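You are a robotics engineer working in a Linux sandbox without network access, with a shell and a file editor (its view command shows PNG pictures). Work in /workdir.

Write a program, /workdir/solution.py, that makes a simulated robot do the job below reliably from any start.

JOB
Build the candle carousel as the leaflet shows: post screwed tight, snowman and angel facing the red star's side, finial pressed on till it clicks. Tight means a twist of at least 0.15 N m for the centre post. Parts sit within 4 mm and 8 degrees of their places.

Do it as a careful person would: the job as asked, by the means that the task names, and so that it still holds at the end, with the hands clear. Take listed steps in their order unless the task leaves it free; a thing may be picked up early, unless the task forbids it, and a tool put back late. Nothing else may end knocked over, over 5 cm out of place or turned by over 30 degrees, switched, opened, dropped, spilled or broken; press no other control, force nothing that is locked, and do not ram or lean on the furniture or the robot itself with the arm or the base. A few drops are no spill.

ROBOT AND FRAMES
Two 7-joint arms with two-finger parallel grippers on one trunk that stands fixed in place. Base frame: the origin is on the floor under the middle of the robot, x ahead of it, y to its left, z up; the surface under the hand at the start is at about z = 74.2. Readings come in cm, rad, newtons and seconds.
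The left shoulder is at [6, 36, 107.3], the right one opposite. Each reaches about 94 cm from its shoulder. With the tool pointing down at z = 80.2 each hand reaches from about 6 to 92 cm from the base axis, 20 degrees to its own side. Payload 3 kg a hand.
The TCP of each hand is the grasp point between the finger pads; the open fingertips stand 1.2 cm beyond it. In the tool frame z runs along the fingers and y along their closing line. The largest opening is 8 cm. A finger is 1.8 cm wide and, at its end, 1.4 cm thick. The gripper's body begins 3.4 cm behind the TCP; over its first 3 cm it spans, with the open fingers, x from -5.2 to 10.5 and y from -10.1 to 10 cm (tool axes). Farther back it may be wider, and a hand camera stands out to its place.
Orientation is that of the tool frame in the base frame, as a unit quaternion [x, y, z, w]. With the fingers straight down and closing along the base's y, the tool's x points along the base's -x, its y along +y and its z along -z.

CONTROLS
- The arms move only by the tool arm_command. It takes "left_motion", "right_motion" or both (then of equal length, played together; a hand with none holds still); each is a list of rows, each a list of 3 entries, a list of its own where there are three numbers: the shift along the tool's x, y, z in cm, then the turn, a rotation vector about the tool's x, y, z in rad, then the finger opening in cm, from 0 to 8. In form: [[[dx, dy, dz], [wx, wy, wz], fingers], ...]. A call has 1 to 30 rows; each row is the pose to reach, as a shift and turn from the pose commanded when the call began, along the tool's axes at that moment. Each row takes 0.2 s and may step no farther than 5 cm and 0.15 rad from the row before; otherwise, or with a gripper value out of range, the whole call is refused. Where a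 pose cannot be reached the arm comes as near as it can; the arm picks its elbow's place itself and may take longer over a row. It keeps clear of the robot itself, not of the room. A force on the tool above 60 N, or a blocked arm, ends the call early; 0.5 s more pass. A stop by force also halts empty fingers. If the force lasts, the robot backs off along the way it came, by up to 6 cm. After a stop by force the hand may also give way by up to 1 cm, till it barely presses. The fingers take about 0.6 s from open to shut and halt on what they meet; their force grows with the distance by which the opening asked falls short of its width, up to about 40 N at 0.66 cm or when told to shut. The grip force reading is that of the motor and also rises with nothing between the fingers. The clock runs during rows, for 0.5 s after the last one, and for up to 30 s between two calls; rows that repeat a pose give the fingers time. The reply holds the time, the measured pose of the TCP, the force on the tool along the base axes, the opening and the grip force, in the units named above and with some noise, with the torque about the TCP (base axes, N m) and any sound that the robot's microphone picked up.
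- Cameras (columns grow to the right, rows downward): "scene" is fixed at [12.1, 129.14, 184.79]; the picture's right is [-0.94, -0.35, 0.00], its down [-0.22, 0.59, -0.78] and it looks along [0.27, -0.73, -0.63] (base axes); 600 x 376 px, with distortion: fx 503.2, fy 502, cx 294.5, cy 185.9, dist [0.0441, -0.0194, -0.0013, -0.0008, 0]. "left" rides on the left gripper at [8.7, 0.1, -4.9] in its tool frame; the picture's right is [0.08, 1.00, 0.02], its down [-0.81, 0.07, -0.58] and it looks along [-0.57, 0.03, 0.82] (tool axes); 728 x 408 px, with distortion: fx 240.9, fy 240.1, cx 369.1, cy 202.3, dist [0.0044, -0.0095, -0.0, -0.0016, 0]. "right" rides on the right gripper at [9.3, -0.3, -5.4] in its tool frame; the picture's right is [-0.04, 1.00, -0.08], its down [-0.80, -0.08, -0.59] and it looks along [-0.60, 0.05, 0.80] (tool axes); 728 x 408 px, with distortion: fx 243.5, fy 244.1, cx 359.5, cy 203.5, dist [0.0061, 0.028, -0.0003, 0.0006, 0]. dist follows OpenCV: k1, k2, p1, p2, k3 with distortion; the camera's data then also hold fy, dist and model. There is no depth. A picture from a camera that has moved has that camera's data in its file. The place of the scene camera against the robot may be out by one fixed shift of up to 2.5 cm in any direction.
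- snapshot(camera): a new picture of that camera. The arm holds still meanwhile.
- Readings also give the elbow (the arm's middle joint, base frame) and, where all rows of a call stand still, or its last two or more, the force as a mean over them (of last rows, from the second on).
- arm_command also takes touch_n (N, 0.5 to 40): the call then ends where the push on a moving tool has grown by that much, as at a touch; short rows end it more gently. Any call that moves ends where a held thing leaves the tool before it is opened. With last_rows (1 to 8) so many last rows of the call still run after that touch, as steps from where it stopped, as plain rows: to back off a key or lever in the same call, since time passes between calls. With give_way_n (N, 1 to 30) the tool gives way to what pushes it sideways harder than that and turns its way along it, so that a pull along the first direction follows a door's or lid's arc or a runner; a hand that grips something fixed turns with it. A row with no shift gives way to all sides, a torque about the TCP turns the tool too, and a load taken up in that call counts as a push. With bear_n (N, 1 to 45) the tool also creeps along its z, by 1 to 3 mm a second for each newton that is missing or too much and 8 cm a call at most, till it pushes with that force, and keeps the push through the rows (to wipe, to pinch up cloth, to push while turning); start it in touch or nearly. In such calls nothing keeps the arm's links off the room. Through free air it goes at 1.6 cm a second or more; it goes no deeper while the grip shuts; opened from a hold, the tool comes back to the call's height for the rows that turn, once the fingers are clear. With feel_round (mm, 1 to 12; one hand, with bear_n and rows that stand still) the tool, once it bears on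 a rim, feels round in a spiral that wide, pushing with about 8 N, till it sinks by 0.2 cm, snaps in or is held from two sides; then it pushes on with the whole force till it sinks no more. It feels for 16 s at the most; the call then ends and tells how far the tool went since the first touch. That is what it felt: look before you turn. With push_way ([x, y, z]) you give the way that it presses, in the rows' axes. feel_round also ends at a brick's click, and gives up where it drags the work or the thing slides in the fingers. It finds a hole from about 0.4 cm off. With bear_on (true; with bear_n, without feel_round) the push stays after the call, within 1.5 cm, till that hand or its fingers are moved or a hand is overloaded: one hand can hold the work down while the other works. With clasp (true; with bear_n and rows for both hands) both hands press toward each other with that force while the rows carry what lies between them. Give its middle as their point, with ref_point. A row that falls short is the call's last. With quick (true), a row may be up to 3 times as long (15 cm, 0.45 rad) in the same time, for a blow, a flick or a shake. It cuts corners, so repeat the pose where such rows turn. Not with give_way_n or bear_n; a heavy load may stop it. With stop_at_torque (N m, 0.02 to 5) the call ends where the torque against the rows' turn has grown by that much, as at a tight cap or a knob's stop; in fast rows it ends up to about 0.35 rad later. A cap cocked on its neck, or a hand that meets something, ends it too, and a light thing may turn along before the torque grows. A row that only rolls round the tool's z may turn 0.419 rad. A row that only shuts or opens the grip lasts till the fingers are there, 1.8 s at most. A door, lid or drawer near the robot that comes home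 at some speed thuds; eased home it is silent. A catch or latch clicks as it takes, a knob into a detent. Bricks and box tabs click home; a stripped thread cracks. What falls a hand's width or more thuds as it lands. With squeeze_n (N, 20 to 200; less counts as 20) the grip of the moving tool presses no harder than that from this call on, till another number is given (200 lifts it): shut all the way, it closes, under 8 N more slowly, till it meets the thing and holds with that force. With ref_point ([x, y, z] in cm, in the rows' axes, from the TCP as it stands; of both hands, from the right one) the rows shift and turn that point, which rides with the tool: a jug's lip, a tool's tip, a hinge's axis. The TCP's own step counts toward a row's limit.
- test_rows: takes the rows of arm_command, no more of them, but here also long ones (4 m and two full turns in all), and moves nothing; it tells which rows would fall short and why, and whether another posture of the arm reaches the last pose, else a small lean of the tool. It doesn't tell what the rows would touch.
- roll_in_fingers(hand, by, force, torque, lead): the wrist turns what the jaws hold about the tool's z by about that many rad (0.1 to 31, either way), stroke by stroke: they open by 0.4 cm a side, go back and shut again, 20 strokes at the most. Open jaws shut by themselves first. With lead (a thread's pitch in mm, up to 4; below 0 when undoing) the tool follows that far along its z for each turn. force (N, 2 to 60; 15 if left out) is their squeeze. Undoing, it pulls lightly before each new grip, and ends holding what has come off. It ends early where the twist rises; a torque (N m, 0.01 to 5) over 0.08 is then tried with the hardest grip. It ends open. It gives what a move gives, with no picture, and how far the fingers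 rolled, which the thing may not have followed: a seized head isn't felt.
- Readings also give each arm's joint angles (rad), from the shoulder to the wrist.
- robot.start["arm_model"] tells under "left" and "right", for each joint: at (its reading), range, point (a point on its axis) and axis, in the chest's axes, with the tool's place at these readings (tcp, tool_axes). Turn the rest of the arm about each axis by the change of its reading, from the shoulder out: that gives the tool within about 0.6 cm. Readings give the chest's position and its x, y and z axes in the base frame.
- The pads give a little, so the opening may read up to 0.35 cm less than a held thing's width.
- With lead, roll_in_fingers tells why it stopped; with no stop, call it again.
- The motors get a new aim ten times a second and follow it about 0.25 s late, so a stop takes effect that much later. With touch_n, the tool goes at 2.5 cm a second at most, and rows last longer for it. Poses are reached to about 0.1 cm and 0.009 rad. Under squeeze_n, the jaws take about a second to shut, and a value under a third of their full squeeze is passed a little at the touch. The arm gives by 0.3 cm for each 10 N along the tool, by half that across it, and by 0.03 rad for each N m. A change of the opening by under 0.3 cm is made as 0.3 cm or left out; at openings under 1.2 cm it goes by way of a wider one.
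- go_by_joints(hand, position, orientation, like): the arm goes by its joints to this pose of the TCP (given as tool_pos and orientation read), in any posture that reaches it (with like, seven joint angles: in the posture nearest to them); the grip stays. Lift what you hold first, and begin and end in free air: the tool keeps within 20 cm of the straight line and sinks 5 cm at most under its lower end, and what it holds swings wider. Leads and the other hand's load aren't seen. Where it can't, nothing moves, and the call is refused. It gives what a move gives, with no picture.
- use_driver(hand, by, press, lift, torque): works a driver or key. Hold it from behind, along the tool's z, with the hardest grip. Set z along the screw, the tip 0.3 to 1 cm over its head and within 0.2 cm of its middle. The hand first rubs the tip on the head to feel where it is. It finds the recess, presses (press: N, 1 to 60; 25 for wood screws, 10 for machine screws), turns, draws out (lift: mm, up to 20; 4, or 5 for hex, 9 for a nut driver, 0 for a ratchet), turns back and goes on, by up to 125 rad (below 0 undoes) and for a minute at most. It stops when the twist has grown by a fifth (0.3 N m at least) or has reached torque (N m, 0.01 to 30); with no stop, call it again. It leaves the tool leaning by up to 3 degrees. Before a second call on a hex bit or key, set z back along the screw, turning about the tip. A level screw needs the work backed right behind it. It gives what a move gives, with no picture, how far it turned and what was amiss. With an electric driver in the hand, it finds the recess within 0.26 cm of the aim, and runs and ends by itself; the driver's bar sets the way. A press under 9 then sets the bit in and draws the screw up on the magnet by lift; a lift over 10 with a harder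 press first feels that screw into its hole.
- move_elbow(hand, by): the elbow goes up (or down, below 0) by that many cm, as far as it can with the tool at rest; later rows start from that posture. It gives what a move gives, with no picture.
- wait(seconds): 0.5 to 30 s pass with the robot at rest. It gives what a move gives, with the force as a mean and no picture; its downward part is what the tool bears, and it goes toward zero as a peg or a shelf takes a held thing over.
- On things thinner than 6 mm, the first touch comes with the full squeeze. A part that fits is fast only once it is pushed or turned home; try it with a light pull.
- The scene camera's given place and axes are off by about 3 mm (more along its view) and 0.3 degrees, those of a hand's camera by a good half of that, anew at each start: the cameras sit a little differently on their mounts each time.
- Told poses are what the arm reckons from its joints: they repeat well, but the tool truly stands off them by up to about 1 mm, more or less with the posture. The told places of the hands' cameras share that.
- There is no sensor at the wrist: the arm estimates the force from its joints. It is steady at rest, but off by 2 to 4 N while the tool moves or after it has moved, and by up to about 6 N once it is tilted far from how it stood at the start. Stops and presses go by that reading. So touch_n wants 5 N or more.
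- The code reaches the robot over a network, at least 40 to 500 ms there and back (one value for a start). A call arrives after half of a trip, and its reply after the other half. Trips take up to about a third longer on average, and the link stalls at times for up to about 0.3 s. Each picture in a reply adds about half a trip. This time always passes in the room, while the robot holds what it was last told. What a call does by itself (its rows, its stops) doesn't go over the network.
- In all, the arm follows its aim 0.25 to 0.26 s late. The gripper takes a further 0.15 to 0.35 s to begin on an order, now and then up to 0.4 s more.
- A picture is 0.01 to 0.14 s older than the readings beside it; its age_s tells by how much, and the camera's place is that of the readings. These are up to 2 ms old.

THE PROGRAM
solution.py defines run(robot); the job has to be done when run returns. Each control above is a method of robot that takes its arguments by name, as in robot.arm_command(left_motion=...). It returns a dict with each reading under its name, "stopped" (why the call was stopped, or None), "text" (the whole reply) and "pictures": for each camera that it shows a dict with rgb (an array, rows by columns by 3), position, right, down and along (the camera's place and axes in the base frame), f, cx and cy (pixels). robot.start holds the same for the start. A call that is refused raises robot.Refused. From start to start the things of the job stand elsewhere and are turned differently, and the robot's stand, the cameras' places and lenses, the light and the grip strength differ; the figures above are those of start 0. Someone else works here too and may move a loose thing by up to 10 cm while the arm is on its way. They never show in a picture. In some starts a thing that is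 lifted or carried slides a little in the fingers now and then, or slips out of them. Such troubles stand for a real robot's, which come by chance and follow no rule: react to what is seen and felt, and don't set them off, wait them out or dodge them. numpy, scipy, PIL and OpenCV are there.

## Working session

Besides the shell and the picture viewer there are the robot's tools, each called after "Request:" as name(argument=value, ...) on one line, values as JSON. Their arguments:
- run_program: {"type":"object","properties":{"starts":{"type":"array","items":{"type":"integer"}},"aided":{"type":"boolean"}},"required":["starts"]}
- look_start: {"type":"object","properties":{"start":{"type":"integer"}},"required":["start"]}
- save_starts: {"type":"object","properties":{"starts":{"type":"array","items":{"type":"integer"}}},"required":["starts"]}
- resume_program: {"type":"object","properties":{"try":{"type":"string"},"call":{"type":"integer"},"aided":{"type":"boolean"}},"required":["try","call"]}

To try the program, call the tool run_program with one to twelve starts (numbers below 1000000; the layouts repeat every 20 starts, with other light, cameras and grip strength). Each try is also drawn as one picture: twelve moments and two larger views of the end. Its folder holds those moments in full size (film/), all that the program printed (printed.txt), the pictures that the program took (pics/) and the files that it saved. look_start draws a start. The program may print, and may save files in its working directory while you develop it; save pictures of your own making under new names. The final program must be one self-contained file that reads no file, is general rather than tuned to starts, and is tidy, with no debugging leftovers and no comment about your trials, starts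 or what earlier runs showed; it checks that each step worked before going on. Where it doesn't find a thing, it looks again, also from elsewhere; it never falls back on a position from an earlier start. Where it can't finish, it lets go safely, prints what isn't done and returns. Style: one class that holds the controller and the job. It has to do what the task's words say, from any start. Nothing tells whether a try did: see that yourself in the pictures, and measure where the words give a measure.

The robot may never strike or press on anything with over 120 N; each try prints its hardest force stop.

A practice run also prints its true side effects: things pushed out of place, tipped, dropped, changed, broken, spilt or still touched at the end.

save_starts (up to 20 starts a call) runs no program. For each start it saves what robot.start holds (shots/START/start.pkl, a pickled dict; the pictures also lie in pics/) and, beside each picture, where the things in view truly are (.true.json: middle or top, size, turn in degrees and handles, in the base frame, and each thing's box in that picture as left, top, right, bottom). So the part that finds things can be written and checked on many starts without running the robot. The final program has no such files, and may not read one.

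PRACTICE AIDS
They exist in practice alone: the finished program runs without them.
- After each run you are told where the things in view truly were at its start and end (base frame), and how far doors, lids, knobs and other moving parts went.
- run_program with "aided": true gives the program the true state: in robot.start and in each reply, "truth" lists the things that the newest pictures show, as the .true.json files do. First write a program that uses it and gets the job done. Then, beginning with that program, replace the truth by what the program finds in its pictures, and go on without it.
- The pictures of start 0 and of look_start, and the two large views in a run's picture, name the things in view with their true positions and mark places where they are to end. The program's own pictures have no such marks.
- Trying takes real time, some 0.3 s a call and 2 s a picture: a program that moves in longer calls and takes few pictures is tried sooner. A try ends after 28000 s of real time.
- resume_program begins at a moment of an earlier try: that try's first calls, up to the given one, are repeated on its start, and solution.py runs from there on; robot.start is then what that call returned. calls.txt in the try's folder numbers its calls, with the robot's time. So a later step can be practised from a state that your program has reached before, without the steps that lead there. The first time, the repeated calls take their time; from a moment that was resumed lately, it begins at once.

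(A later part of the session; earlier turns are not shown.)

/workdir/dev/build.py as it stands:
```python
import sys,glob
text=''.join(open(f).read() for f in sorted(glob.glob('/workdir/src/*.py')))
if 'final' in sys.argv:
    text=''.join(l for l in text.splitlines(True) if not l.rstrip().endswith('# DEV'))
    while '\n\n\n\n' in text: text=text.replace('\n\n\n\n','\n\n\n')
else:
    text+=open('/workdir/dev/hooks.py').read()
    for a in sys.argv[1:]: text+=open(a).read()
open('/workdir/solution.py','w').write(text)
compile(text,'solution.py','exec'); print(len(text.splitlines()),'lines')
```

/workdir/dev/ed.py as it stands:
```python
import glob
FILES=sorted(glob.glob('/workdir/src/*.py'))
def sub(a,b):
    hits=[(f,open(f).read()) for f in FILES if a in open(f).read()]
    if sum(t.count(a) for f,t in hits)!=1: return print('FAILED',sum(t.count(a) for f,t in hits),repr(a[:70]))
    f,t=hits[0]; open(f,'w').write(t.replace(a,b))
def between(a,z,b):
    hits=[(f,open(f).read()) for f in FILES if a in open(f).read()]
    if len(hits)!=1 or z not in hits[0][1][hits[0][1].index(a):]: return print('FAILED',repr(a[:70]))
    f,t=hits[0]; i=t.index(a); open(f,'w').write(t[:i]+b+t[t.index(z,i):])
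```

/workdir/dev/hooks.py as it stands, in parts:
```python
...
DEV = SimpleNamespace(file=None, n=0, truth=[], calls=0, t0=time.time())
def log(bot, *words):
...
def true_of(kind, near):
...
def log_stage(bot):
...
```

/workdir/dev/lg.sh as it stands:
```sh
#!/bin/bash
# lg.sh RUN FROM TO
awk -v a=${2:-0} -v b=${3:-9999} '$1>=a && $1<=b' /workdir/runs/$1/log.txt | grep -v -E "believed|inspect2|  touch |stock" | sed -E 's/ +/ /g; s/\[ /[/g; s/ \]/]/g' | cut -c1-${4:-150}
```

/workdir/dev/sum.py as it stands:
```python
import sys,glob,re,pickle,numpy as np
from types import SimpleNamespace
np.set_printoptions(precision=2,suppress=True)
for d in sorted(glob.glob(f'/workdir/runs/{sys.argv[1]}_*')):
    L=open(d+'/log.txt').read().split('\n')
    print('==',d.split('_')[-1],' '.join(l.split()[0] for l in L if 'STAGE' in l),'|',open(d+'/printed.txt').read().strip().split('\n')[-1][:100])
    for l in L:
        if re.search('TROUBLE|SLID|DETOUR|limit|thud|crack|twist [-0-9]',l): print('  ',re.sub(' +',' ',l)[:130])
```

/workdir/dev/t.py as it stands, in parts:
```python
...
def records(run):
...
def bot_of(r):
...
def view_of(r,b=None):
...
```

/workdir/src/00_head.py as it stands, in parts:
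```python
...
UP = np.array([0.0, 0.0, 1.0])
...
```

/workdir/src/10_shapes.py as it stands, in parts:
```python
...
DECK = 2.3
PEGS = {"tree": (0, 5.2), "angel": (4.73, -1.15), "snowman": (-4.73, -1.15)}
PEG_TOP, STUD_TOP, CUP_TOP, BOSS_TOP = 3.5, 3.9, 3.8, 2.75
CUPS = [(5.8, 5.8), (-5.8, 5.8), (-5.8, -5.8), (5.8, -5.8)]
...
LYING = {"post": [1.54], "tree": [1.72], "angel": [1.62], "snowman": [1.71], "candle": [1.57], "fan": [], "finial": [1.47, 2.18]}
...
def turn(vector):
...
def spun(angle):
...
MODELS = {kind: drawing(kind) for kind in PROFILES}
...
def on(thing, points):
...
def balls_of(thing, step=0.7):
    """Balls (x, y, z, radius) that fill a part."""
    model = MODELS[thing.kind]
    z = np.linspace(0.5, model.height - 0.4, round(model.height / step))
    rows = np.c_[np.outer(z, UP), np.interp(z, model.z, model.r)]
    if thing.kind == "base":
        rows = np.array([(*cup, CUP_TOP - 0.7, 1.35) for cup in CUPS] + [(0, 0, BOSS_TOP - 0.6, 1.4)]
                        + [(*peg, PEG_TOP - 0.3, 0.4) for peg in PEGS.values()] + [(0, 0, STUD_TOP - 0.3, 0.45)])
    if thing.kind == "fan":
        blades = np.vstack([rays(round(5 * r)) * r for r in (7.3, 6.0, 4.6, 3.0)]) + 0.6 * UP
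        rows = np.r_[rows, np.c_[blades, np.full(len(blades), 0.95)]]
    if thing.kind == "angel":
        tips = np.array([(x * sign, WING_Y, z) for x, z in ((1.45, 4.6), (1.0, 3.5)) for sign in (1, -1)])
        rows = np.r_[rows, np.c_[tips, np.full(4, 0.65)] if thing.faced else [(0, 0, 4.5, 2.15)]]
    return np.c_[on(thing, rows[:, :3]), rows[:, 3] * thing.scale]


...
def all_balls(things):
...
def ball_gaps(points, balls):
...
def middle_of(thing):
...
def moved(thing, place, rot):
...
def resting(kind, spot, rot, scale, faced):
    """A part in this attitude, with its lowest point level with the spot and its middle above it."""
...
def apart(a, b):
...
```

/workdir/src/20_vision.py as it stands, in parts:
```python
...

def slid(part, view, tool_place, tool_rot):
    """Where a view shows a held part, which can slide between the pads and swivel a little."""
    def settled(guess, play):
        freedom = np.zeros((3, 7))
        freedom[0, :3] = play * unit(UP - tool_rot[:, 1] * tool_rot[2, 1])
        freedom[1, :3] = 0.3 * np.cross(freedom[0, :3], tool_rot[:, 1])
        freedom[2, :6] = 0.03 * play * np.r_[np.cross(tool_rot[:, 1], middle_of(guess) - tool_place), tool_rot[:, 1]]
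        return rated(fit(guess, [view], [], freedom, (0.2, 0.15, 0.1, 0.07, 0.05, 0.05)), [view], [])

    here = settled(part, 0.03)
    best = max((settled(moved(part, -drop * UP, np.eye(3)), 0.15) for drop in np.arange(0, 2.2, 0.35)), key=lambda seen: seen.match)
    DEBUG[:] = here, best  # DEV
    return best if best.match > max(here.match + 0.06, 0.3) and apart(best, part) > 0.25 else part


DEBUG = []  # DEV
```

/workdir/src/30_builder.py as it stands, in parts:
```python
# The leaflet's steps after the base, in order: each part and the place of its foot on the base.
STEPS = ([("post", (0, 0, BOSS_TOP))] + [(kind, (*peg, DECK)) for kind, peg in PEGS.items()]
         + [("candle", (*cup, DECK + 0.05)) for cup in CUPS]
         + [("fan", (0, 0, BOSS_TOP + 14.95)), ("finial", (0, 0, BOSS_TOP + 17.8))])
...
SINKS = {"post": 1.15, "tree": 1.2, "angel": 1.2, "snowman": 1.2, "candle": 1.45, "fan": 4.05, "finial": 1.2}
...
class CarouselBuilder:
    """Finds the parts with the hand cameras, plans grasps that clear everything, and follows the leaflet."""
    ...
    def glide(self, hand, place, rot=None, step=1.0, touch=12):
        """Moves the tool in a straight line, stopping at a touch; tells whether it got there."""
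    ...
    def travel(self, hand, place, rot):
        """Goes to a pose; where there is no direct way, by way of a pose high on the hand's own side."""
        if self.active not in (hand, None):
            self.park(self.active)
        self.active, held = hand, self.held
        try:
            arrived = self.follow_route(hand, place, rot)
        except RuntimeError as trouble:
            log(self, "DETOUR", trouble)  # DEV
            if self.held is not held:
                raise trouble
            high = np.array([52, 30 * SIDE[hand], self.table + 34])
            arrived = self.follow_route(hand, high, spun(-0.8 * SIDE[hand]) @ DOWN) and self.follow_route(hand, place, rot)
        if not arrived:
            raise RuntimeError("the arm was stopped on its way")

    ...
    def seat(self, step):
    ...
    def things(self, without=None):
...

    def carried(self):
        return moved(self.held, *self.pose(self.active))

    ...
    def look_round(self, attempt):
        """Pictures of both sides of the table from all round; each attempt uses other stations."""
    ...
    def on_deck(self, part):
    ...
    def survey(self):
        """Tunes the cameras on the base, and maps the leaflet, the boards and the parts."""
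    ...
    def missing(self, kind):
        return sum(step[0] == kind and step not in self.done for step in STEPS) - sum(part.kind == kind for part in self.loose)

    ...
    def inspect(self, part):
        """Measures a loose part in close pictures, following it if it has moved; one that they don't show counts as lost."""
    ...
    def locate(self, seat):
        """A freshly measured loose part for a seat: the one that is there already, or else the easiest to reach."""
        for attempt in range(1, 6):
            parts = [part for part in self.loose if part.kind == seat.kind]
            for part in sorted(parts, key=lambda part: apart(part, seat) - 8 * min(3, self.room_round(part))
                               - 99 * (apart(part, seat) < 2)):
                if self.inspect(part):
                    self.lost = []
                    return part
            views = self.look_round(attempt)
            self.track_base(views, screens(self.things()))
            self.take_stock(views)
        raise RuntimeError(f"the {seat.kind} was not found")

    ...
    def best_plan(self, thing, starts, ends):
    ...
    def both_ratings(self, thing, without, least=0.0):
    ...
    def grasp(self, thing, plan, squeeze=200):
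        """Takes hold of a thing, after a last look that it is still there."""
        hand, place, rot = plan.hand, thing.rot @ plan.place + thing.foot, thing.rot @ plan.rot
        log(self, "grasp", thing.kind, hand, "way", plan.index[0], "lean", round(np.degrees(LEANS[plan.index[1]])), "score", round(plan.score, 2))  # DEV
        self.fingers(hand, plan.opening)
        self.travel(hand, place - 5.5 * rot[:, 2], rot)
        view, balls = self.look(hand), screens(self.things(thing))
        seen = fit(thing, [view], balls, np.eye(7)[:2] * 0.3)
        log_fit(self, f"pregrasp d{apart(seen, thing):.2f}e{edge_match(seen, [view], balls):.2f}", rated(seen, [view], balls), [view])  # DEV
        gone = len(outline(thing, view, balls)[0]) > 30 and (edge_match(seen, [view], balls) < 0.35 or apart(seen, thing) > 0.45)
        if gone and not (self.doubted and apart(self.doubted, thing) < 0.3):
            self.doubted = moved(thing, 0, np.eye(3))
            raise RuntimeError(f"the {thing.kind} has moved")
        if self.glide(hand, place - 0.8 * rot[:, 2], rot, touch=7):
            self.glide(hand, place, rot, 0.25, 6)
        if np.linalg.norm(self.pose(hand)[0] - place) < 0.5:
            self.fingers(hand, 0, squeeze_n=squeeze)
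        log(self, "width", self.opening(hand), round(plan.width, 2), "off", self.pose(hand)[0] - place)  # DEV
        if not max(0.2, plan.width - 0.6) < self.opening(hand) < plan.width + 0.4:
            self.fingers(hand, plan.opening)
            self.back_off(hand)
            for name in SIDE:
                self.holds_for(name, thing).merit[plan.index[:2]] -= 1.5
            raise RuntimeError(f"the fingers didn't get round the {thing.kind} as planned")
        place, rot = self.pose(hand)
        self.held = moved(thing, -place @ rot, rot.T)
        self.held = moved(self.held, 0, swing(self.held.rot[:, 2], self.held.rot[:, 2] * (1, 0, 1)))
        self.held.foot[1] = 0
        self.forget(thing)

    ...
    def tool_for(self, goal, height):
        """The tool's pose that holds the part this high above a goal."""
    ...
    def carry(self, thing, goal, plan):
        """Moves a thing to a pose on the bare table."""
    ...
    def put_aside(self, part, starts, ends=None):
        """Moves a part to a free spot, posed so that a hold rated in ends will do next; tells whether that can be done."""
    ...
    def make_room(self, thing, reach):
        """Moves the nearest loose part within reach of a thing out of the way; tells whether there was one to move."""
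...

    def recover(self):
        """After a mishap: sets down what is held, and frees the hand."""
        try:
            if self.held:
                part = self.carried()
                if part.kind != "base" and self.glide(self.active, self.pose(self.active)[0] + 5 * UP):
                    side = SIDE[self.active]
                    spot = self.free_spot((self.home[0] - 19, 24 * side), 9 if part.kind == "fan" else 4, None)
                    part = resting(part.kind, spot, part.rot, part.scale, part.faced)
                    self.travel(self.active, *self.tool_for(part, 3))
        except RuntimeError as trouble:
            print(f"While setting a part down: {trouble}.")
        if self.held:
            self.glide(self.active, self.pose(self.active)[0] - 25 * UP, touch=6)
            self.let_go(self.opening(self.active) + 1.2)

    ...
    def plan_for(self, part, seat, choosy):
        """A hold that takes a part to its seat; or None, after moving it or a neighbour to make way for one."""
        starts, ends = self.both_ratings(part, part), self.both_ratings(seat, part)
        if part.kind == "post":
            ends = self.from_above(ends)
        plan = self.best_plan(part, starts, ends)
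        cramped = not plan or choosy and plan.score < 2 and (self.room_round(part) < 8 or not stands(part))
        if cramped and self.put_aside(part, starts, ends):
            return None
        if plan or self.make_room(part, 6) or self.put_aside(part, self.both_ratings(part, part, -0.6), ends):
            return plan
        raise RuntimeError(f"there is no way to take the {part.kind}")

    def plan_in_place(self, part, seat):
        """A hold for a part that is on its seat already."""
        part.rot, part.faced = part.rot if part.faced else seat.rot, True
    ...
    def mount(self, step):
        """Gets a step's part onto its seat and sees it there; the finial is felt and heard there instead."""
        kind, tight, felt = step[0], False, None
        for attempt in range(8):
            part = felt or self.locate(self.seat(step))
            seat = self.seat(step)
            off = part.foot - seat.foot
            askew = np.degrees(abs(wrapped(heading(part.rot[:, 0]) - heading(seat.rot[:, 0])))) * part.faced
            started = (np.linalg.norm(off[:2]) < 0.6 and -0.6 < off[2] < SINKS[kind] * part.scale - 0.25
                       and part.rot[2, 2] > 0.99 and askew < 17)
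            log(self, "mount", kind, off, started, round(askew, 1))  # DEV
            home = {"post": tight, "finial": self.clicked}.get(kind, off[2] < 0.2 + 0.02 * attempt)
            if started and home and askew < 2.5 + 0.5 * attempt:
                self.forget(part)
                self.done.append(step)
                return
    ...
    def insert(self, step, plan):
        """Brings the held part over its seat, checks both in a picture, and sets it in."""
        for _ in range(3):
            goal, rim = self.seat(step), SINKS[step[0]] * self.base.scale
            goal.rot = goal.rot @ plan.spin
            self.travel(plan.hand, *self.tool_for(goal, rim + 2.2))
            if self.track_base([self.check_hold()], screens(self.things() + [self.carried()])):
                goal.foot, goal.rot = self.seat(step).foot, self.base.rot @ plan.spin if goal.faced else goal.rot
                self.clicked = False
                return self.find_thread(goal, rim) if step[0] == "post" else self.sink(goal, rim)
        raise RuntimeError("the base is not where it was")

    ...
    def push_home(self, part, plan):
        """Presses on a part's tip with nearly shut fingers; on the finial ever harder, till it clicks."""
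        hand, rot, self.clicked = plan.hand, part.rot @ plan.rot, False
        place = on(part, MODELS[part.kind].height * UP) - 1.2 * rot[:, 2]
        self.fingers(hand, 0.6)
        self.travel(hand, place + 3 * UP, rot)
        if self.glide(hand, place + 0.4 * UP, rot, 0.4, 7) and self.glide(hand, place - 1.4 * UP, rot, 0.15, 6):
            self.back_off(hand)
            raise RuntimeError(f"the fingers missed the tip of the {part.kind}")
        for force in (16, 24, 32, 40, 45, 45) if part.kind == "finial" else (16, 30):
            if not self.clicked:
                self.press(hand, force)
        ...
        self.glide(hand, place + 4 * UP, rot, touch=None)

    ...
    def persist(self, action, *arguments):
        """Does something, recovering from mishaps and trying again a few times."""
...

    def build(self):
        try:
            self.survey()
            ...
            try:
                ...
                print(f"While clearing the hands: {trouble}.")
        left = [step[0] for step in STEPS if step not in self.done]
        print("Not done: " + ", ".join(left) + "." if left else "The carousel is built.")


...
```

```bash
cd /workdir && python dev/sum.py 022; grep -h -E "stopped|force stop" runs/022_start41/log.txt runs/022_start62/log.txt | grep -v -E "touch|left the tool" | cut -c1-220
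```

```text
== start35 61 147 186 249 290 331 374 420 464 510 545 | The carousel is built.
    118 396 twist 0.22 [0.16, 0.12, 0.22] [-169.0, -70.0]
    139 452 twist 0.46 [0.27, 0.49, 0.39] [-169.0, -70.0]
== start40 59 143 185 265 308 354 399 445 506 555 616 | The carousel is built.
    114 324 twist 0.05 [-0.06, -0.26, 0.15] [-72.0, 155.0]
    135 372 twist 0.4 [0.57, 0.3, 0.47] [-97.0, 130.0]
    465 1137 inhand here m0.27 SLID candle [45.66 8.42 82.43] t0 m0.53 p0.89 | err [0.06 0.02 0.13] t0
    491 1205 TROUBLE the fingers missed the tip of the candle
== start41 79 136 177 240 285 325 365 401 439 487 524 | The carousel is built.
    50 111 DETOUR the base slipped out of the fingers
    50 111 TROUBLE the base slipped out of the fingers
    128 348 twist 0.32 [0.12, 0.3, 0.23] [15.0, -66.0]
    521 1382 . arm_command heard: snap stopped in row 7 (left hand): the force on the tool passed its limit at 60 N (the readings are
== start47 103 163 205 248 284 367 410 455 498 544 579 | The carousel is built.
    51 98 DETOUR the base slipped out of the fingers
    51 98 TROUBLE the base slipped out of the fingers
    74 141 TROUBLE the base has moved
    155 372 twist 0.68 [0.17, 0.4, 0.04] [-70.0, -59.0]
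    310 729 inhand here m0.30 SLID candle [52.68 -2.87 82.28] t0 m0.39 p0.52 | err [-0.12 0.13 -1.62] t0
    313 737 TROUBLE the candle doesn't go into its seat
    435 1037 inhand here m0.46 SLID candle [36.43 1.2 83.21] t0 m0.60 p0.82 | err [-0.07 0. 0.21] t0
== start50 62 139 178 218 256 297 368 412 454 500 540 | The carousel is built.
    131 369 twist 0.4 [0.08, 0.18, 0.55] [63.0, -63.0]
    349 934 TROUBLE the fingers missed the tip of the candle
== start51 60 122 163 224 267 307 345 390 434 483 539 | The carousel is built.
    114 357 twist 0.74 [0.84, 0.99, 0.72] [-41.0, -57.0]
== start52 61 125 164 203 318 359 402 450 493 541 577 | The carousel is built.
    117 341 twist 0.38 [0.16, 0.4, 0.12] [135.0, -86.0]
    247 635 TROUBLE the snowman has moved
    300 755 TROUBLE the snowman has moved
== start54 61 147 186 232 273 313 352 394 440 487 517 | The carousel is built.
    118 348 twist 0.22 [0.43, 0.53, 1.04] [-83.0, -73.0]
    139 396 twist 0.54 [0.99, 0.94, 1.27] [-83.0, -73.0]
    419 1045 inhand here m0.41 SLID candle [32.78 -0.13 81.95] t0 m0.59 p0.86 | err [-0.02 0.07 -0.05] t0
== start58 63 126 161 199 245 282 322 365 407 456 488 | The carousel is built.
    118 350 twist 0.48 [0.3, 0.67, 0.86] [-15.0, -89.0]
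    144 414 inhand here m0.20 SLID tree [47.72 3.07 82.34] t0 m0.39 p0.79 | err [ 0.02 -0.03 0.44] t1
== start59 100 158 197 262 329 375 417 459 502 551 609 | The carousel is built.
    44 87 TROUBLE the base has moved
    72 134 DETOUR the base slipped out of the fingers
    72 134 TROUBLE the base slipped out of the fingers
    150 357 twist 0.54 [0.08, 0.37, 0.46] [37.0, -63.0]
    590 1365 inhand here m0.21 SLID finial [45.95 -0.5 99.01] t0 m0.30 p0.83 | err [-0.05 -0. -0.09] t2
== start62 87 144 185 224 302 343 386 467 511 560 589 | The carousel is built.
    136 392 twist 0.79 [0.69, 1.07, 0.97] [84.0, -66.0]
    412 1094 TROUBLE the arm was stopped on its way
== start69 63 122 161 197 269 350 392 438 478 526 582 | The carousel is built.
    114 352 twist 0.54 [0.62, 0.48, 0.61] [154.0, -78.0]
    295 815 inhand here m0.25 SLID candle [54.92 1.71 82.15] t0 m0.33 p0.54 | err [ 0.02 0.11 -1.95] t0
    298 824 TROUBLE the candle doesn't go into its seat
    541 1466 TROUBLE the finial slipped out of the fingers
 108   304    . roll_in_fingers fingers rolled: 6.475 strokes: 5 stopped: it turns too hard, or the strokes slip, at about 0.12 N m
 513  1362 felt {'feel_round': 4} [-0.05  0.04  0.01] stopped in row 8 (left hand): it sank and bears again, or is held from two sides; the commanded pose is now the measured one
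 521  1382    . arm_command heard: snap stopped in row 7 (left hand): the force on the tool passed its limit at 60 N (the readings are from after the stop); the commanded pose is now the mea
 114   342    . roll_in_fingers fingers rolled: 2.583 strokes: 5 stopped: it turns too hard, or the strokes slip, at about 0.17 N m
 412  1094 TROUBLE the arm was stopped on its way
```

```bash
cd /workdir && dev/lg.sh 022_start41 508 524 130; echo; dev/lg.sh 022_start62 404 430 130; sed -n 405,414p runs/022_start62/calls.txt; echo; dev/lg.sh 022_start47 304 345 130;  echo; dev/lg.sh 022_start40 465 506 130; echo; dev/lg.sh 022_start50 325 368 130; echo;  dev/lg.sh 022_start52 222 318 130 | grep -v track
```

```text
 508 1348 inhand here m0.38 finial [47.5 1.51 98.83] t0 m0.41 p0.88 | err [-0.1 0.21 0.13] t1
 511 1355 lowered [-0.03 -0.02 0.94] [1.3, -0.8, 1.4] True
 512 1357 felt {} [-0. -0.04 0.94] None
 512 1357 felt finial [47.44 1.47 96.32] t0 | err [-0.06 0.17 0.02] t2
 513 1362 . arm_command the left tool went since the first touch: [-0.05, 0.08, -0.93] stopped in row 8 (left hand): it sank and b
 513 1362 felt {'feel_round': 4} [-0.05 0.04 0.01] stopped in row 8 (left hand): it sank and bears again, or is held from two side
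 513 1362 felt finial [47.39 1.54 95.4] t1 | err [-0.11 0.14 -0.] t4
 515 1367 mount finial [-0.05 0.04 0.01] True 0.0
 521 1382 . arm_command heard: snap stopped in row 7 (left hand): the force on the tool passed its limit at 60 N (the readings are
 521 1382 pushed 16 [0.13 -0.06 -0.33] [-1.2, 0.9, 0.4] 0.63
 522 1384 mount finial [-0.05 0.04 0.01] True 0.0
 524 1388 STAGE 10 real 1180 cpu 110

 404 1064 pregrasp d0.23e0.66 candle [69.56 -19.87 77.58] t0 m0.66 p0.91 | err [-0.24 0.03 0.18] t0
 407 1071 width 1.31 1.3 off [0.03 0.05 0.06]
 412 1094 TROUBLE the arm was stopped on its way
 427 1127 track base [45.9 -0.56 75.25] t0 y-65.8 m0.54 p0.57 | err [-0. 0.04 0.15] t0 dy0.2
405 1067.8 s arm_command
406 1069.7 s arm_command
407 1071.3 s arm_command
408 1073.6 s arm_command
409 1082.4 s arm_command
410 1084.3 s go_by_joints
411 1086.0 s go_by_joints
412 1094.0 s arm_command
413 1097.0 s arm_command
414 1099.6 s arm_command

 304 712 width 1.42 1.44 off [0.06 -0.06 -0.07]
 310 729 inhand here m0.30 SLID candle [52.68 -2.87 82.28] t0 m0.39 p0.52 | err [-0.12 0.13 -1.62] t0
 310 729 track base [44.48 -0.9 76.48] t0 y-59.1 m0.50 p0.41 | err [-0.02 -0. 0.08] t0 dy-0.1
 313 737 lowered [0. 0.08 -0.66] [-1.5, 0.2, 1.1] True
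 313 737 TROUBLE the candle doesn't go into its seat
 329 784 track base [44.47 -0.89 76.48] t0 y-59.8 m0.49 p0.74 | err [-0.03 0.01 0.08] t0 dy0.2
 337 800 inspect3 candle [59.94 -22.46 79.03] t0 m0.64 p0.71 | err [-0.06 0.14 0.13] t0
 337 800 mount candle [7.33 -19.42 -1.46] False 0.0
 337 800 grasp candle right way 0 lean 25 score 4.27
 342 810 pregrasp d0.06e0.63 candle [59.88 -22.45 79.03] t0 m0.63 p0.65 | err [-0.12 0.15 0.13] t0
 345 816 width 1.42 1.44 off [0.04 0. 0.]

 465 1137 inhand here m0.27 SLID candle [45.66 8.42 82.43] t0 m0.53 p0.89 | err [0.06 0.02 0.13] t0
 465 1137 track base [45. 0.63 76.33] t0 y129.5 m0.55 p0.51 | err [0.1 0.03 0.23] t0 dy-0.5
 468 1142 lowered [-0.05 -0. 0.51] [-0.9, 0.4, -1.7] True
 469 1144 pressed [-0.04 0.03 0.04] [-6.8, -5.0, 16.3]
 480 1168 track base [44.98 0.65 76.33] t0 y129.2 m0.57 p0.56 | err [0.08 0.05 0.23] t0 dy0.2
 484 1179 track base [44.97 0.65 76.33] t0 y129.2 m0.58 p0.62 | err [0.07 0.05 0.23] t0 dy0.2
 484 1179 inspect3 candle [45.78 8.51 81.02] t0 m0.60 p0.67 | err [0.08 0.01 1.12] t0
 484 1179 mount candle [0.02 0.06 0.96] True 0.0
 491 1205 TROUBLE the fingers missed the tip of the candle
 496 1211 track base [44.93 0.57 76.33] t0 y129.2 m0.52 p0.51 | err [0.03 -0.03 0.23] t0 dy0.2
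 504 1239 track base [44.94 0.67 76.33] t0 y129.2 m0.56 p0.57 | err [0.04 0.07 0.23] t0 dy0.2
 506 1242 track base [44.96 0.64 76.33] t0 y129.2 m0.55 p0.56 | err [0.06 0.04 0.23] t0 dy0.2
 506 1242 inspect3 candle [45.73 8.37 80.06] t0 m0.61 p0.74 | err [0.03 -0.03 0.16] t1
 506 1242 mount candle [-0.02 -0.07 -0.] True 0.0
 506 1242 STAGE 8 real 1063 cpu 118

 325 859 pressed [-0.01 0.12 0.03] [-6.7, -1.2, 16.9]
 336 885 track base [44.31 0.61 75.83] t0 y-62.9 m0.51 p0.58 | err [0.01 -0.09 0.13] t0 dy0.1
 340 900 track base [44.31 0.6 75.83] t0 y-63.0 m0.52 p0.53 | err [0.01 -0.1 0.13] t0 dy-0.0
 340 900 inspect3 candle [47.05 9.07 81.17] t0 m0.59 p0.58 | err [0.05 0.07 1.27] t0
 344 918 track base [44.3 0.6 75.83] t0 y-63.1 m0.53 p0.58 | err [-0. -0.1 0.13] t0 dy-0.1
 344 918 inspect4 candle [46.99 9.04 81.22] t0 m0.57 p0.58 | err [-0.01 0.04 1.32] t0
 344 918 mount candle [-0.03 0.1 1.22] True 0.0
 349 934 TROUBLE the fingers missed the tip of the candle
 356 951 track base [44.21 0.64 75.83] t0 y-63.2 m0.53 p0.49 | err [-0.09 -0.06 0.13] t0 dy-0.2
 364 982 track base [44.22 0.58 75.83] t0 y-63.5 m0.52 p0.60 | err [-0.08 -0.12 0.13] t0 dy-0.5
 368 999 track base [44.24 0.56 75.83] t0 y-63.4 m0.52 p0.57 | err [-0.06 -0.14 0.13] t0 dy-0.4
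 368 999 inspect3 candle [47.05 8.96 79.97] t0 m0.56 p0.65 | err [0.05 -0.04 0.07] t0
 368 999 mount candle [0.04 0.08 -0.03] True 0.0
 368 999 STAGE 6 real 854 cpu 83

 223 589 width 2.08 2.12 off [0.01 -0.01 -0.02]
 231 606 lowered [0.04 0.01 -0.05] [-1.6, -0.2, 0.8] True
 241 623 inspect3 snowman [49.93 -26.46 77.17] t0 y3.0 m0.51 p0.52 c1.18 | err [-0.07 0.04 0.17] t0 dy-1.0
 241 623 mount snowman [5.03 -31.7 -2.21] False 88.3
 241 623 grasp snowman right way 8 lean -35 score 3.7
 247 635 pregrasp d0.28e0.31 snowman [49.94 -26.18 77.17] t0 y3.0 m0.31 p0.32 c1.18 | err [-0.06 0.32 0.17] t0 dy-1.0
 247 635 TROUBLE the snowman has moved
 262 662 inspect3 snowman [49.95 -26.45 77.08] t0 y5.0 m0.51 p0.50 c1.35 | err [-0.05 0.05 0.08] t0 dy1.0
 262 662 mount snowman [5.14 -31.66 -2.29] False 90.3
 262 662 grasp snowman right way 8 lean -35 score 3.7
 268 674 pregrasp d0.29e0.30 snowman [49.92 -26.17 77.08] t0 y5.0 m0.30 p0.36 c1.35 | err [-0.08 0.33 0.08] t0 dy1.0
 271 679 width 2.01 2.12 off [-0.03 0.04 0.03]
 277 705 inhand here m0.26 snowman [44.7 5.22 82.52] t0 y-85.6 m0.29 p0.13 | err [0.1 0.12 -0.18] t0 dy0.4
 280 711 lowered [0.01 0.05 0.02] [0.2, -1.3, -1.3] True
 281 714 pressed [0.11 0.13 -0.13] [-0.1, -1.6, 7.9]
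 295 740 inspect3 snowman [44.82 5.36 79.39] t0 y-89.0 m0.58 p0.46 c1.06 | err [0.02 0.06 -0.01] t0 dy-3.0
 295 740 mount snowman [-0.07 0.07 0.01] True 3.7
 295 740 grasp snowman right way 8 lean -35 score 3.62
 300 755 pregrasp d0.17e0.34 snowman [44.98 5.39 79.39] t0 y-89.0 m0.32 p0.24 c1.06 | err [0.18 0.09 -0.01] t0 dy-3.0
 300 755 TROUBLE the snowman has moved
 318 794 inspect3 snowman [44.79 5.37 79.39] t0 y-87.0 m0.60 p0.40 c0.98 | err [-0.01 0.07 -0.01] t0 dy-1.0
 318 794 mount snowman [-0.07 0.08 0.01] True 1.7
 318 794 STAGE 4 real 710 cpu 80
```

```bash
cd /workdir; for d in runs/02[12]_*; do echo -n "${d#runs/} "; grep -h " pushed " $d/log.txt | sed -E 's/.*pushed ([0-9]+) \[ *\S+ +\S+ +(\S+) *\] \[\S+ \S+ (\S+)\].*/\1:\2:\3/' | tr '\n' ' '; echo; done; python - <<'E'
import glob,re,numpy as np
for d in sorted(glob.glob('runs/019_*')+glob.glob('runs/02[012]_*')):
    if d.endswith('021_start51'): continue
    for l in open(d+'/log.txt'):
        m=re.search(r'pregrasp d([\d.]+)e([\d.]+) (\w+) .* p(\S+) .*\| err \[(.*?)\]',l)
        if m:
            e=np.linalg.norm(np.array(m[5].split(),float)[:2])
            if float(m[2])<.4 or float(m[1])>.4 or e>.8: print(d[5:],l.split()[0],m[3],'d',m[1],'e',m[2],'p',m[4],'err %.1f'%e)
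E
```

```text
021_start42 16:-0.9:16.0 30:-0.94:29.9 
021_start43 16:-0.06:15.7 24:-0.12:23.2 32:-0.22:31.6 40:-0.27:39.9 
021_start44 
021_start45 16:-0.43:26.2 
021_start46 
021_start48 
021_start49 
021_start51 
021_start53 16:-0.41:15.0 
021_start55 
021_start56 
021_start57 16:-0.2:16.4 
022_start35 
022_start40 
022_start41 16:-0.33:0.4 
022_start47 
022_start50 16:-0.05:15.7 24:-0.12:23.9 32:-0.2:32.6 
022_start51 16:-0.34:15.3 
022_start52 
022_start54 
022_start58 
022_start59 16:-0.16:16.2 24:-0.18:23.6 32:-0.31:31.7 
022_start62 
022_start69 
019_start20 136 tree d 0.08 e 0.39 p 0.68 err 0.1
019_start21 631 finial d 0.33 e 0.38 p 0.38 err 7.6
019_start21 656 finial d 0.41 e 0.18 p 0.47 err 7.5
019_start23 44 base d 0.11 e 0.04 p 0.00 err 9.4
019_start23 349 candle d 0.57 e 0.55 p 0.62 err 0.5
019_start25 623 fan d 0.63 e 0.04 p 0.00 err 7.8
019_start26 534 finial d 0.20 e 0.36 p 0.77 err 0.3
019_start26 560 finial d 0.14 e 0.36 p 0.78 err 0.2
019_start26 586 finial d 0.13 e 0.38 p 0.84 err 0.2
019_start26 612 finial d 0.16 e 0.37 p 0.85 err 0.3
019_start26 638 finial d 0.13 e 0.38 p 0.87 err 0.2
020_start24 366 snowman d 0.14 e 0.36 p 0.09 err 0.2
020_start27 47 base d 0.31 e 0.07 p 0.04 err 6.5
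020_start27 520 finial d 0.06 e 0.39 p 0.80 err 0.1
020_start30 507 finial d 0.06 e 0.39 p 0.84 err 0.1
020_start32 237 tree d 0.06 e 0.39 p 0.70 err 0.1
020_start32 347 snowman d 0.20 e 0.37 p -0.04 err 0.3
020_start34 107 base d 0.34 e 0.08 p 0.04 err 5.6
021_start45 408 candle d 0.49 e 0.43 p 0.48 err 0.4
021_start45 435 candle d 0.46 e 0.44 p 0.46 err 0.4
021_start49 494 candle d 0.20 e 0.16 p 0.24 err 0.7
021_start55 383 candle d 0.45 e 0.44 p 0.55 err 0.5
021_start55 405 candle d 0.52 e 0.43 p 0.55 err 0.5
021_start56 480 finial d 0.07 e 0.38 p 0.70 err 0.2
022_start41 377 candle d 0.44 e 0.55 p 0.54 err 0.4
022_start47 74 base d 0.22 e 0.34 p 0.70 err 0.0
022_start47 86 base d 0.18 e 0.33 p 0.69 err 0.0
022_start52 247 snowman d 0.28 e 0.31 p 0.32 err 0.3
022_start52 268 snowman d 0.29 e 0.30 p 0.36 err 0.3
022_start52 300 snowman d 0.17 e 0.34 p 0.24 err 0.2
022_start52 334 candle d 0.41 e 0.60 p 0.84 err 0.5
022_start59 44 base d 0.27 e 0.04 p 0.04 err 8.8
022_start59 173 tree d 0.16 e 0.38 p 0.68 err 0.2
022_start62 272 snowman d 0.24 e 0.39 p -0.01 err 0.2
022_start62 573 finial d 0.10 e 0.38 p 0.95 err 0.2
022_start69 564 finial d 0.05 e 0.39 p 0.89 err 0.2
```

```bash
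cd /workdir && cat > dev/sl.py <<'E'
exec(open('/workdir/dev/t.py').read())
for d in sorted(glob.glob('runs/019_*')+glob.glob('runs/02[0-9]_*')):
    if d.endswith('021_start51') or not glob.glob(d+'/views.pkl'): continue
    for k,r in records(d.split('/')[1]).items():
        if not r['world']['held']: continue
        b=bot_of(r); v=view_of(r,b); c=b.carried(); s=slid(c,v,*r['pose']); DEV.truth=r['truth']; t=true_of(c.kind,middle_of(c))
        if not t: continue
        e0=(middle_of(c)-t['centre'])[2]; e1=(middle_of(s)-t['centre'])[2]
        off={'post':.5,'fan':.3}.get(c.kind,0)
        if s is not c or abs(e0-off)>.45: print(d[5:],k,c.kind,'%.2f -> %.2f'%(e0,e1),'here %.2f/%.2f best %.2f/%.2f'%(DEBUG[0].match,DEBUG[0].paint,DEBUG[1].match,DEBUG[1].paint),'tilt',t['tilt'])
E
python dev/sl.py
```

```text
019_start15 431 candle 1.61 -> 0.23 here 0.18/0.80 best 0.44/0.79 tilt 0
019_start21 231 tree 0.57 -> 0.27 here 0.39/0.75 best 0.63/0.79 tilt 0
019_start22 99 post 0.04 -> 0.04 here 0.59/0.65 best 0.62/0.66 tilt 0
019_start24 211 angel 0.20 -> -0.27 here 0.18/0.43 best 0.40/0.37 tilt 1
019_start25 77 post -0.06 -> -0.06 here 0.67/0.73 best 0.70/0.77 tilt 0
020_start21 485 fan 0.90 -> 0.15 here 0.23/0.93 best 0.44/0.94 tilt 1
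020_start34 423 candle 1.76 -> 0.01 here 0.36/0.64 best 0.54/0.72 tilt 0
021_start44 476 candle 1.64 -> 0.01 here 0.38/0.62 best 0.62/0.83 tilt 0
021_start48 180 tree 0.47 -> 0.47 here 0.47/0.76 best 0.57/0.74 tilt 0
021_start55 242 angel 0.83 -> 0.13 here 0.25/0.31 best 0.42/0.32 tilt 1
022_start40 465 candle 1.34 -> 0.13 here 0.27/0.76 best 0.53/0.89 tilt 0
022_start47 310 candle 0.25 -> -1.62 here 0.30/0.76 best 0.39/0.52 tilt 0
022_start47 435 candle 1.21 -> 0.21 here 0.46/0.81 best 0.60/0.82 tilt 0
022_start54 419 candle 1.94 -> -0.05 here 0.41/0.72 best 0.59/0.86 tilt 0
022_start58 144 tree 0.74 -> 0.44 here 0.20/0.62 best 0.39/0.79 tilt 1
022_start59 590 finial 0.17 -> -0.09 here 0.21/0.85 best 0.30/0.83 tilt 2
022_start69 295 candle 0.18 -> -1.95 here 0.25/0.79 best 0.33/0.54 tilt 0
```

```bash
cd /workdir && cat > /tmp/e4.py <<'E'
exec(open('/workdir/dev/ed.py').read())
sub('''    return best if best.match > max(here.match + 0.06, 0.3) and apart(best, part) > 0.25 else part
''','''    better = best.match > max(here.match + 0.06, 0.3) and best.paint > 0.77 * here.paint
    return best if better and apart(best, part) > 0.25 else part
''')
sub("< 0.35 or apart(seen, thing) > 0.45)","< 0.28 or apart(seen, thing) > 0.55)")
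sub("self.glide(hand, place - 1.4 * UP, rot, 0.15, 6):","self.glide(hand, place - (SINKS[part.kind] + 0.4) * UP, rot, 0.15, 6):")
E
python /tmp/e4.py; cat > solution.py <<'E'
import numpy as np
def run(robot):
    s=robot.start
    print(s["text"][:900])
    print([(t["name"],t["centre"]) for t in s["truth"]])
    robot.snapshot(camera="scene"); robot.snapshot(camera="right")
E
python - <<'E'
exec(open('/workdir/dev/t.py').read())
R=records('022_start62'); b=bot_of(R[404]); print(b.seat(STEPS[6]).foot,b.base.foot,len(b.done))
E
```

```text
[38.77  2.15 75.63] [45.91 -0.56 73.44] 6
```

Request:
resume_program(try="022_start62", call=412, aided=true)

```text
start 62: the program ran to its end; ended at 1095 s after 2 calls; force stops 0; side effects: cc candle2 is still touched; picture: runs/023_start62/film.png
truly, at the start (base frame, cm): carousel base middle [65.3, 3.5, 75.1], turned -103.0 degrees; fan wheel middle [66.6, 31.5, 75.5], turned 18.0 degrees; wooden tree middle [73.6, -15.7, 77.4], turned -134.0 degrees; wooden snowman middle [60.4, -17.9, 77.2], turned 51.0 degrees; wooden angel middle [67.6, -7.4, 75.5], turned 2.0 degrees; thin candle middle [57.1, -20.4, 77.4], turned 28.0 degrees; thin candle middle [62.7, -23.4, 77.4], turned -38.0 degrees; thin candle middle [69.8, -19.9, 77.4], turned 80.0 degrees; thin candle middle [75.4, -19.3, 77.4], turned -110.0 degrees; centre post middle [51.4, 23.3, 83.1], turned -7.0 degrees; brass finial middle [46.2, 30.3, 74.3], turned 129.0 degrees; candle board middle [66.3, -18.2, 74.3], turned -89.0 degrees; fan board middle [62.7, 29.5, 74.7], turned -90.0 degrees; carousel leaflet middle [89.2, 4.3, 87.0], turned -89.0 degrees
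truly, at the end (base frame, cm): carousel base middle [45.9, -0.6, 75.1], turned -66.0 degrees; fan wheel middle [66.6, 31.5, 75.5], turned 18.0 degrees; wooden tree middle [50.5, 1.4, 78.8], turned 85.0 degrees; wooden snowman middle [43.2, 3.0, 78.7], turned -68.0 degrees; wooden angel middle [46.8, -5.1, 78.5], turned -64.0 degrees; thin candle middle [53.2, -3.3, 78.9], turned 5.0 degrees; thin candle middle [48.7, 6.7, 78.8], turned -101.0 degrees; thin candle middle [39.3, 2.2, 80.2], turned 67.0 degrees; thin candle middle [75.4, -19.3, 77.4], turned -110.0 degrees; centre post middle [45.9, -0.6, 84.9], turned 85.0 degrees; brass finial middle [46.2, 30.3, 74.3], turned 129.0 degrees; candle board middle [66.3, -18.2, 74.3], turned -89.0 degrees; fan board middle [62.7, 29.5, 74.7], turned -90.0 degrees
t: 1094.0
left_tool_pos: [40.03, 49.98, 108.42]
left_orientation: [0.389, 0.921, -0.002, 0.001]
left_contact_force: [-1.7, -1.8, -1.0]
left_wrist_torque: [0.26, -0.14, -0.05]
left_gripper_width: 7.98
left_grasp_force: 0.0
left_joint angles: [-0.363, -0.572, -0.026, 2.592, -0.01, 1.124, -1.18]
left_elbow: [-3.59, 32.59, 138.3]
right_tool_pos: [38.78, 2.17, 83.43]
right_orientation: [0.997, 0.082, 0.003, 0.0]
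right_contact_force: [1.6, -0.4, 1.2]
right_wrist_torque: [-0.12, 0.28, 0.07]
right_gripper_width: 1.19
right_grasp_force: 52.4
right_joint angles: [0.63, 0.309, 0.213, 2.388, -0.154, 0.454, -2.332]
right_elbow: [18.91, -24.38, 134.99]
right joints allow a turn about the tool's z of: [5.236, -1.92]
chest position: [-0.0, 0.0, 107.3]
chest axes: [[1.0, 0.0, 0.0], [0.0, 1.0, 0.0], [0.0, 0.0, 1.0]]
stopped in row 19 (right hand): the force on the tool changed by as much as was asked; the
[('carousel base', [45.9, -0.6, 75.1]), ('fan wheel', [66.6, 31.5, 75.5]), ('wooden tree', [50.5, 1.4, 78.8]), ('wooden snowman', [43.2, 3.0, 78.7]), ('wooden angel', [46.8, -5.1, 78.5]), ('thin candle', [53.2, -3.3, 78.9]), ('thin candle', [48.7, 6.7, 78.8]), ('thin candle', [39.3, 2.2, 80.2]), ('thin candle', [75.4, -19.3, 77.4]), ('centre post', [45.9, -0.6, 84.9]), ('brass finial', [46.2, 30.3, 74.3]), ('candle board', [66.3, -18.2, 74.3]), ('fan board', [62.7, 29.5, 74.7])]
```

```bash
cd /workdir && cat > /tmp/e5.py <<'E'
exec(open('/workdir/dev/ed.py').read())
sub("np.arange(0, 2.2, 0.35)","np.arange(0, min(3, 0.6 * MODELS[part.kind].height), 0.35)")
sub("self.tool_for(goal, rim + 2.2))","self.tool_for(goal, rim + (3.0 if goal.kind == \"candle\" else 2.2)))")
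E
python /tmp/e5.py; python dev/build.py; grep -n "0.77 \* here\|SINKS\[part.kind\] + 0.4\|< 0.28 or" solution.py | cut -c1-80; (python dev/sl.py > /tmp/a.txt 2>&1 &); cat > dev/deck.py <<'E'
exec(open('/workdir/dev/t.py').read())
s=sorted(glob.glob('runs/022_start50/stage_*.pkl'),key=lambda p:int(p.split('_')[-1][:-4]))
b=CarouselBuilder.__new__(CarouselBuilder); vars(b).update(pickle.load(open(s[-2],'rb'))); b.holds={}; b.loose=[]; b.active=None
b.state['left_tool_pos']=[40,50,110]; b.state['right_tool_pos']=[40,-50,110]
b.state['left_joint angles']=b.state['right_joint angles']=[-0.363,-0.572,-0.026,2.592,-0.01,1.124,-1.18]
rng=np.random.default_rng(1)
for kind,full in (('finial',STEPS[:9]),('candle',STEPS[:6]),('snowman',STEPS[:3])):
    out=[]
    while len(out)<16:
        p=rng.uniform(-9,9,2)
        if np.hypot(*p)>9: continue
        part=resting(kind,on(b.base,(*p,DECK)),spun(rng.uniform(0,6.3))@turn([0,LYING[kind][0],0]),b.base.scale,False)
        b.done=list(full); k=balls_of(part)
        if (ball_gaps(k[:,:3],all_balls(b.things()))-k[:,3]).min()<-.15: continue
        res=[]
        near=sorted((s for s in full if s[0] in PEGS),key=lambda s:apart(b.seat(s),part))
        for done in (full,[s for s in full if s[0]!='fan'],[s for s in full if s[0]!='fan' and s!=near[0]],[s for s in full if s[0] in('post','candle')]):
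            b.done=list(done); r=b.both_ratings(part,part,-.6); r0=b.both_ratings(part,part)
            res.append('Y' if any(np.isfinite(t).any() for t in r0.values()) else 'y' if any(np.isfinite(t).any() for t in r.values()) else '-')
        out.append('%.0f:'%np.hypot(*p)+''.join(res))
    print(kind,*sorted(out))
E
python dev/deck.py; cat /tmp/a.txt | awk '{print $1,$2,$3,$4,$5,$6}' | tr '\n' ';'
```

```text
1797 lines
881:    better = best.match > max(here.match + 0.06, 0.3) and best.paint > 0.77 
1375:        gone = len(outline(thing, view, balls)[0]) > 30 and (edge_match(see
1606:        if self.glide(hand, place + 0.4 * UP, rot, 0.4, 7) and self.glide(h
finial 3:---- 3:--yy 5:---- 5:--yy 6:---- 6:---y 6:-yyy 7:yYYY 7:yYYY 8:--yy 8:--yy 8:yYYY 8:yYYY 8:yyyy 9:-yYY 9:YYYY
candle 2:---- 3:---- 4:--yy 4:--yy 6:---- 6:---- 6:YYYY 7:YYYY 7:yyyy 8:YYYY 8:yyYY 8:yyyy 9:YYYY 9:YYYY 9:YYYY 9:YYYY
snowman 4:YYYY 4:YYYY 4:yyYY 4:yyyy 5:YYYY 5:YYYY 5:YYYY 5:yyyy 6:--yy 6:yyYY 6:yyyy 7:YYYY 7:YYYY 8:YYYY 8:YYYY 8:YYYY
019_start15 431 candle 1.61 -> 0.23;019_start21 231 tree 0.57 -> 0.27;019_start22 99 post 0.04 -> 0.04;019_start24 211 angel 0.20 -> -0.27;019_start25 77 post -0.06 -> -0.06;020_start21 485 fan 0.90 -> 0.15;020_start34 423 candle 1.76 -> 0.01;021_start44 476 candle 1.64 -> 0.01;021_start46 182 tree 0.12 -> -2.40;021_start48 180 tree 0.47 -> 0.47;021_start55 242 angel 0.83 -> 0.13;022_start40 465 candle 1.34 -> 0.13;022_start47 435 candle 1.21 -> 0.21;022_start54 419 candle 1.94 -> -0.05;022_start58 144 tree 0.74 -> 0.44;022_start59 590 finial 0.17 -> -0.09;
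```

```bash
cd /workdir && cat > /tmp/e6.py <<'E'
exec(open('/workdir/dev/ed.py').read())
sub("np.arange(0, min(3, 0.6 * MODELS[part.kind].height), 0.35)","np.arange(0, longest_slide(part), 0.35)")
sub("rim + (3.0 if goal.kind == \"candle\" else 2.2)))","rim + longest_slide(goal)))")
sub('''def slid(part, view''','''def longest_slide(part):
    return 3.0 if part.kind == "candle" else 2.2


def slid(part, view''')
sub('''    best = max((settled(moved(part, -drop * UP, np.eye(3)), 0.15) for drop in np.arange(0, longest_slide(part), 0.35)), key=lambda seen: seen.match)
''','''    best = max((settled(moved(part, -drop * UP, np.eye(3)), 0.15) for drop in np.arange(0, longest_slide(part), 0.35)),
               key=lambda seen: seen.match)
''')
sub('''    def recover(self):''','''    def take_off(self, step):
        """Takes a mounted part off again and puts it aside; tells whether that can be done."""
        part = self.seat(step)
        self.done.remove(step)
        self.loose.append(part)
        return self.inspect(part) and self.put_aside(part, self.both_ratings(part, part))

    def dig_out(self, part):
        """Gets a part off the deck where it has fallen, by taking off the fan and the figures that are in the way."""
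        steps = [step for step in self.done if step[0] == "fan" or step[0] in PEGS and apart(self.seat(step), part) < 9]
        for step in sorted(steps, key=lambda step: apart(self.seat(step), part) * (step[0] in PEGS)):
            if self.take_off(step) and self.inspect(part) and self.put_aside(part, self.both_ratings(part, part, -0.6)):
                return True
        return False

    def recover(self):''')
sub('''            return plan
        raise RuntimeError(f"there is no way to take the {part.kind}")
''','''            return plan
        if self.on_deck(part) and self.dig_out(part):
            return None
        raise RuntimeError(f"there is no way to take the {part.kind}")
''')
sub('''        for attempt in range(8):
            part = felt or''','''        for attempt in range(8):
            if step != self.due()[0]:
                return
            part = felt or''')
sub('''    def carried(self):''','''    def due(self):
        return [step for step in STEPS if step not in self.done]

    def carried(self):''')
sub('''sum(step[0] == kind and step not in self.done for step in STEPS)''','''sum(step[0] == kind for step in self.due())''')
between('''    def build(self):''','''        except RuntimeError as trouble:
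            print(f"Giving up''','''    def assemble(self, steps):
        """Mounts those of these steps' parts that are due, in the leaflet's order."""
        for _ in range(2 * len(steps)):
            if set(self.due()) & set(steps):
                log_stage(self)  # DEV
                self.persist(self.mount, self.due()[0])

    def build(self):
        try:
            self.survey()
            self.persist(self.fetch_base)
            self.assemble(STEPS[:-2])
            self.persist(self.review)
            self.assemble(STEPS)
''')
sub('''[step[0] for step in STEPS if step not in self.done]
        print''','''[kind for kind, _ in self.due()]
        print''')
E
python /tmp/e6.py; python dev/build.py; ls dev; cat dev/resume*.py 2>/dev/null | head -30
```

```text
1827 lines
a20.py
a26.py
a31.py
a36.py
build.py
cam.py
data.py
deck.py
ed.py
fb.py
hooks.py
kin.py
labels.py
lg.sh
lib0.py
lib1.py
lib2.py
mock.py
mock2.py
mont.py
pr.sh
seats.py
sl.py
sum.py
t.py
tb.py
tclose.py
tface.py
tfin.py
track.py
tsurvey.py
```

```bash
cd /workdir && cat > /tmp/e7.py <<'E'
exec(open('/workdir/dev/ed.py').read())
sub('''            if step != self.due()[0]:
                return
            part = felt or self.locate(self.seat(step))
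''','''            part = felt or self.locate(self.seat(step))
            if step != self.due()[0]:
                return self.on_deck(part) and self.dig_out(part)
''')
between('''    def dig_out(self, part):''','''    def recover(self):''','''    def dig_out(self, part):
        """Gets a fallen part off the deck, taking off the fan and the figures that are in the way; tells whether it did."""
        steps = [step for step in self.done if step == FAN_STEP or step[0] in PEGS and apart(self.seat(step), part) < 9]
        steps.sort(key=lambda step: apart(self.seat(step), part) * (step != FAN_STEP))
        while not self.put_aside(part, self.both_ratings(part, part, -0.6)):
            if not (steps and self.take_off(steps.pop(0)) and self.inspect(part)):
                return False
        return True

''')
sub('''        if plan or self.make_room(part, 6) or self.put_aside(part, self.both_ratings(part, part, -0.6), ends):
            return plan
        if self.on_deck(part) and self.dig_out(part):
            return None
''','''        if plan or self.make_room(part, 6) or self.put_aside(part, self.both_ratings(part, part, -0.6), ends):
            return plan
        if self.on_deck(part) and self.dig_out(part):
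            return None
''')
sub('''            views = self.look_round(attempt)
            self.track_base''','''            if attempt == 3 and FAN_STEP in self.done:
                self.take_off(FAN_STEP)
            views = self.look_round(attempt)
            self.track_base''')
sub('''STEPS = ([("post"''','''FAN_STEP = ("fan", (0, 0, BOSS_TOP + 14.95))
STEPS = ([("post"''')
sub('''for cup in CUPS]
         + [("fan", (0, 0, BOSS_TOP + 14.95)), ("finial"''','''for cup in CUPS] + [FAN_STEP, ("finial"''')
sub("self.assemble(STEPS[:-2])","self.assemble(STEPS[:STEPS.index(FAN_STEP)])")
E
python /tmp/e7.py; cat > dev/scen.py <<'E'


def dev_run(robot):
    DEV.file, DEV.calls, DEV.t0 = None, 0, time.time()
    bot = CarouselBuilder.__new__(CarouselBuilder)
    vars(bot).update(pickle.loads(__import__("zlib").decompress(__import__("base64").b64decode(BLOB))))
    bot.robot, bot.state, bot.holds = robot, robot.start, {}
    try:
        part = bot.locate(bot.seat(STEPS[-1]))
        best = None
        for yaw in np.arange(0, 6.3, 0.8):
            goal = resting("finial", on(bot.base, (0.3, -5.0, DECK)), spun(yaw) @ turn([0, 1.47, 0]), part.scale, False)
            plan = bot.best_plan(part, bot.both_ratings(part, part), bot.both_ratings(goal, part))
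            if plan and (not best or plan.score > best[1].score):
                best = goal, plan
        bot.carry(part, *best)
        bot.assemble(STEPS[:-1])
        for p in bot.loose:
            p.foot = bot.seat(STEPS[-1]).foot + 3 * UP
        bot.survey = bot.fetch_base = bot.review = lambda: None
        bot.build()
    except Exception:
        print(traceback.format_exc()[-900:])
    log_stage(bot)
E
cat > dev/blob.py <<'E'
import sys,zlib,base64
open('/tmp/blob.py','w').write('\nBLOB=%r\n'%base64.b64encode(zlib.compress(open(sys.argv[1],'rb').read())))
E
python dev/blob.py runs/022_start50/stage_454.pkl; python dev/build.py /tmp/blob.py dev/scen.py
```

```text
1856 lines
```

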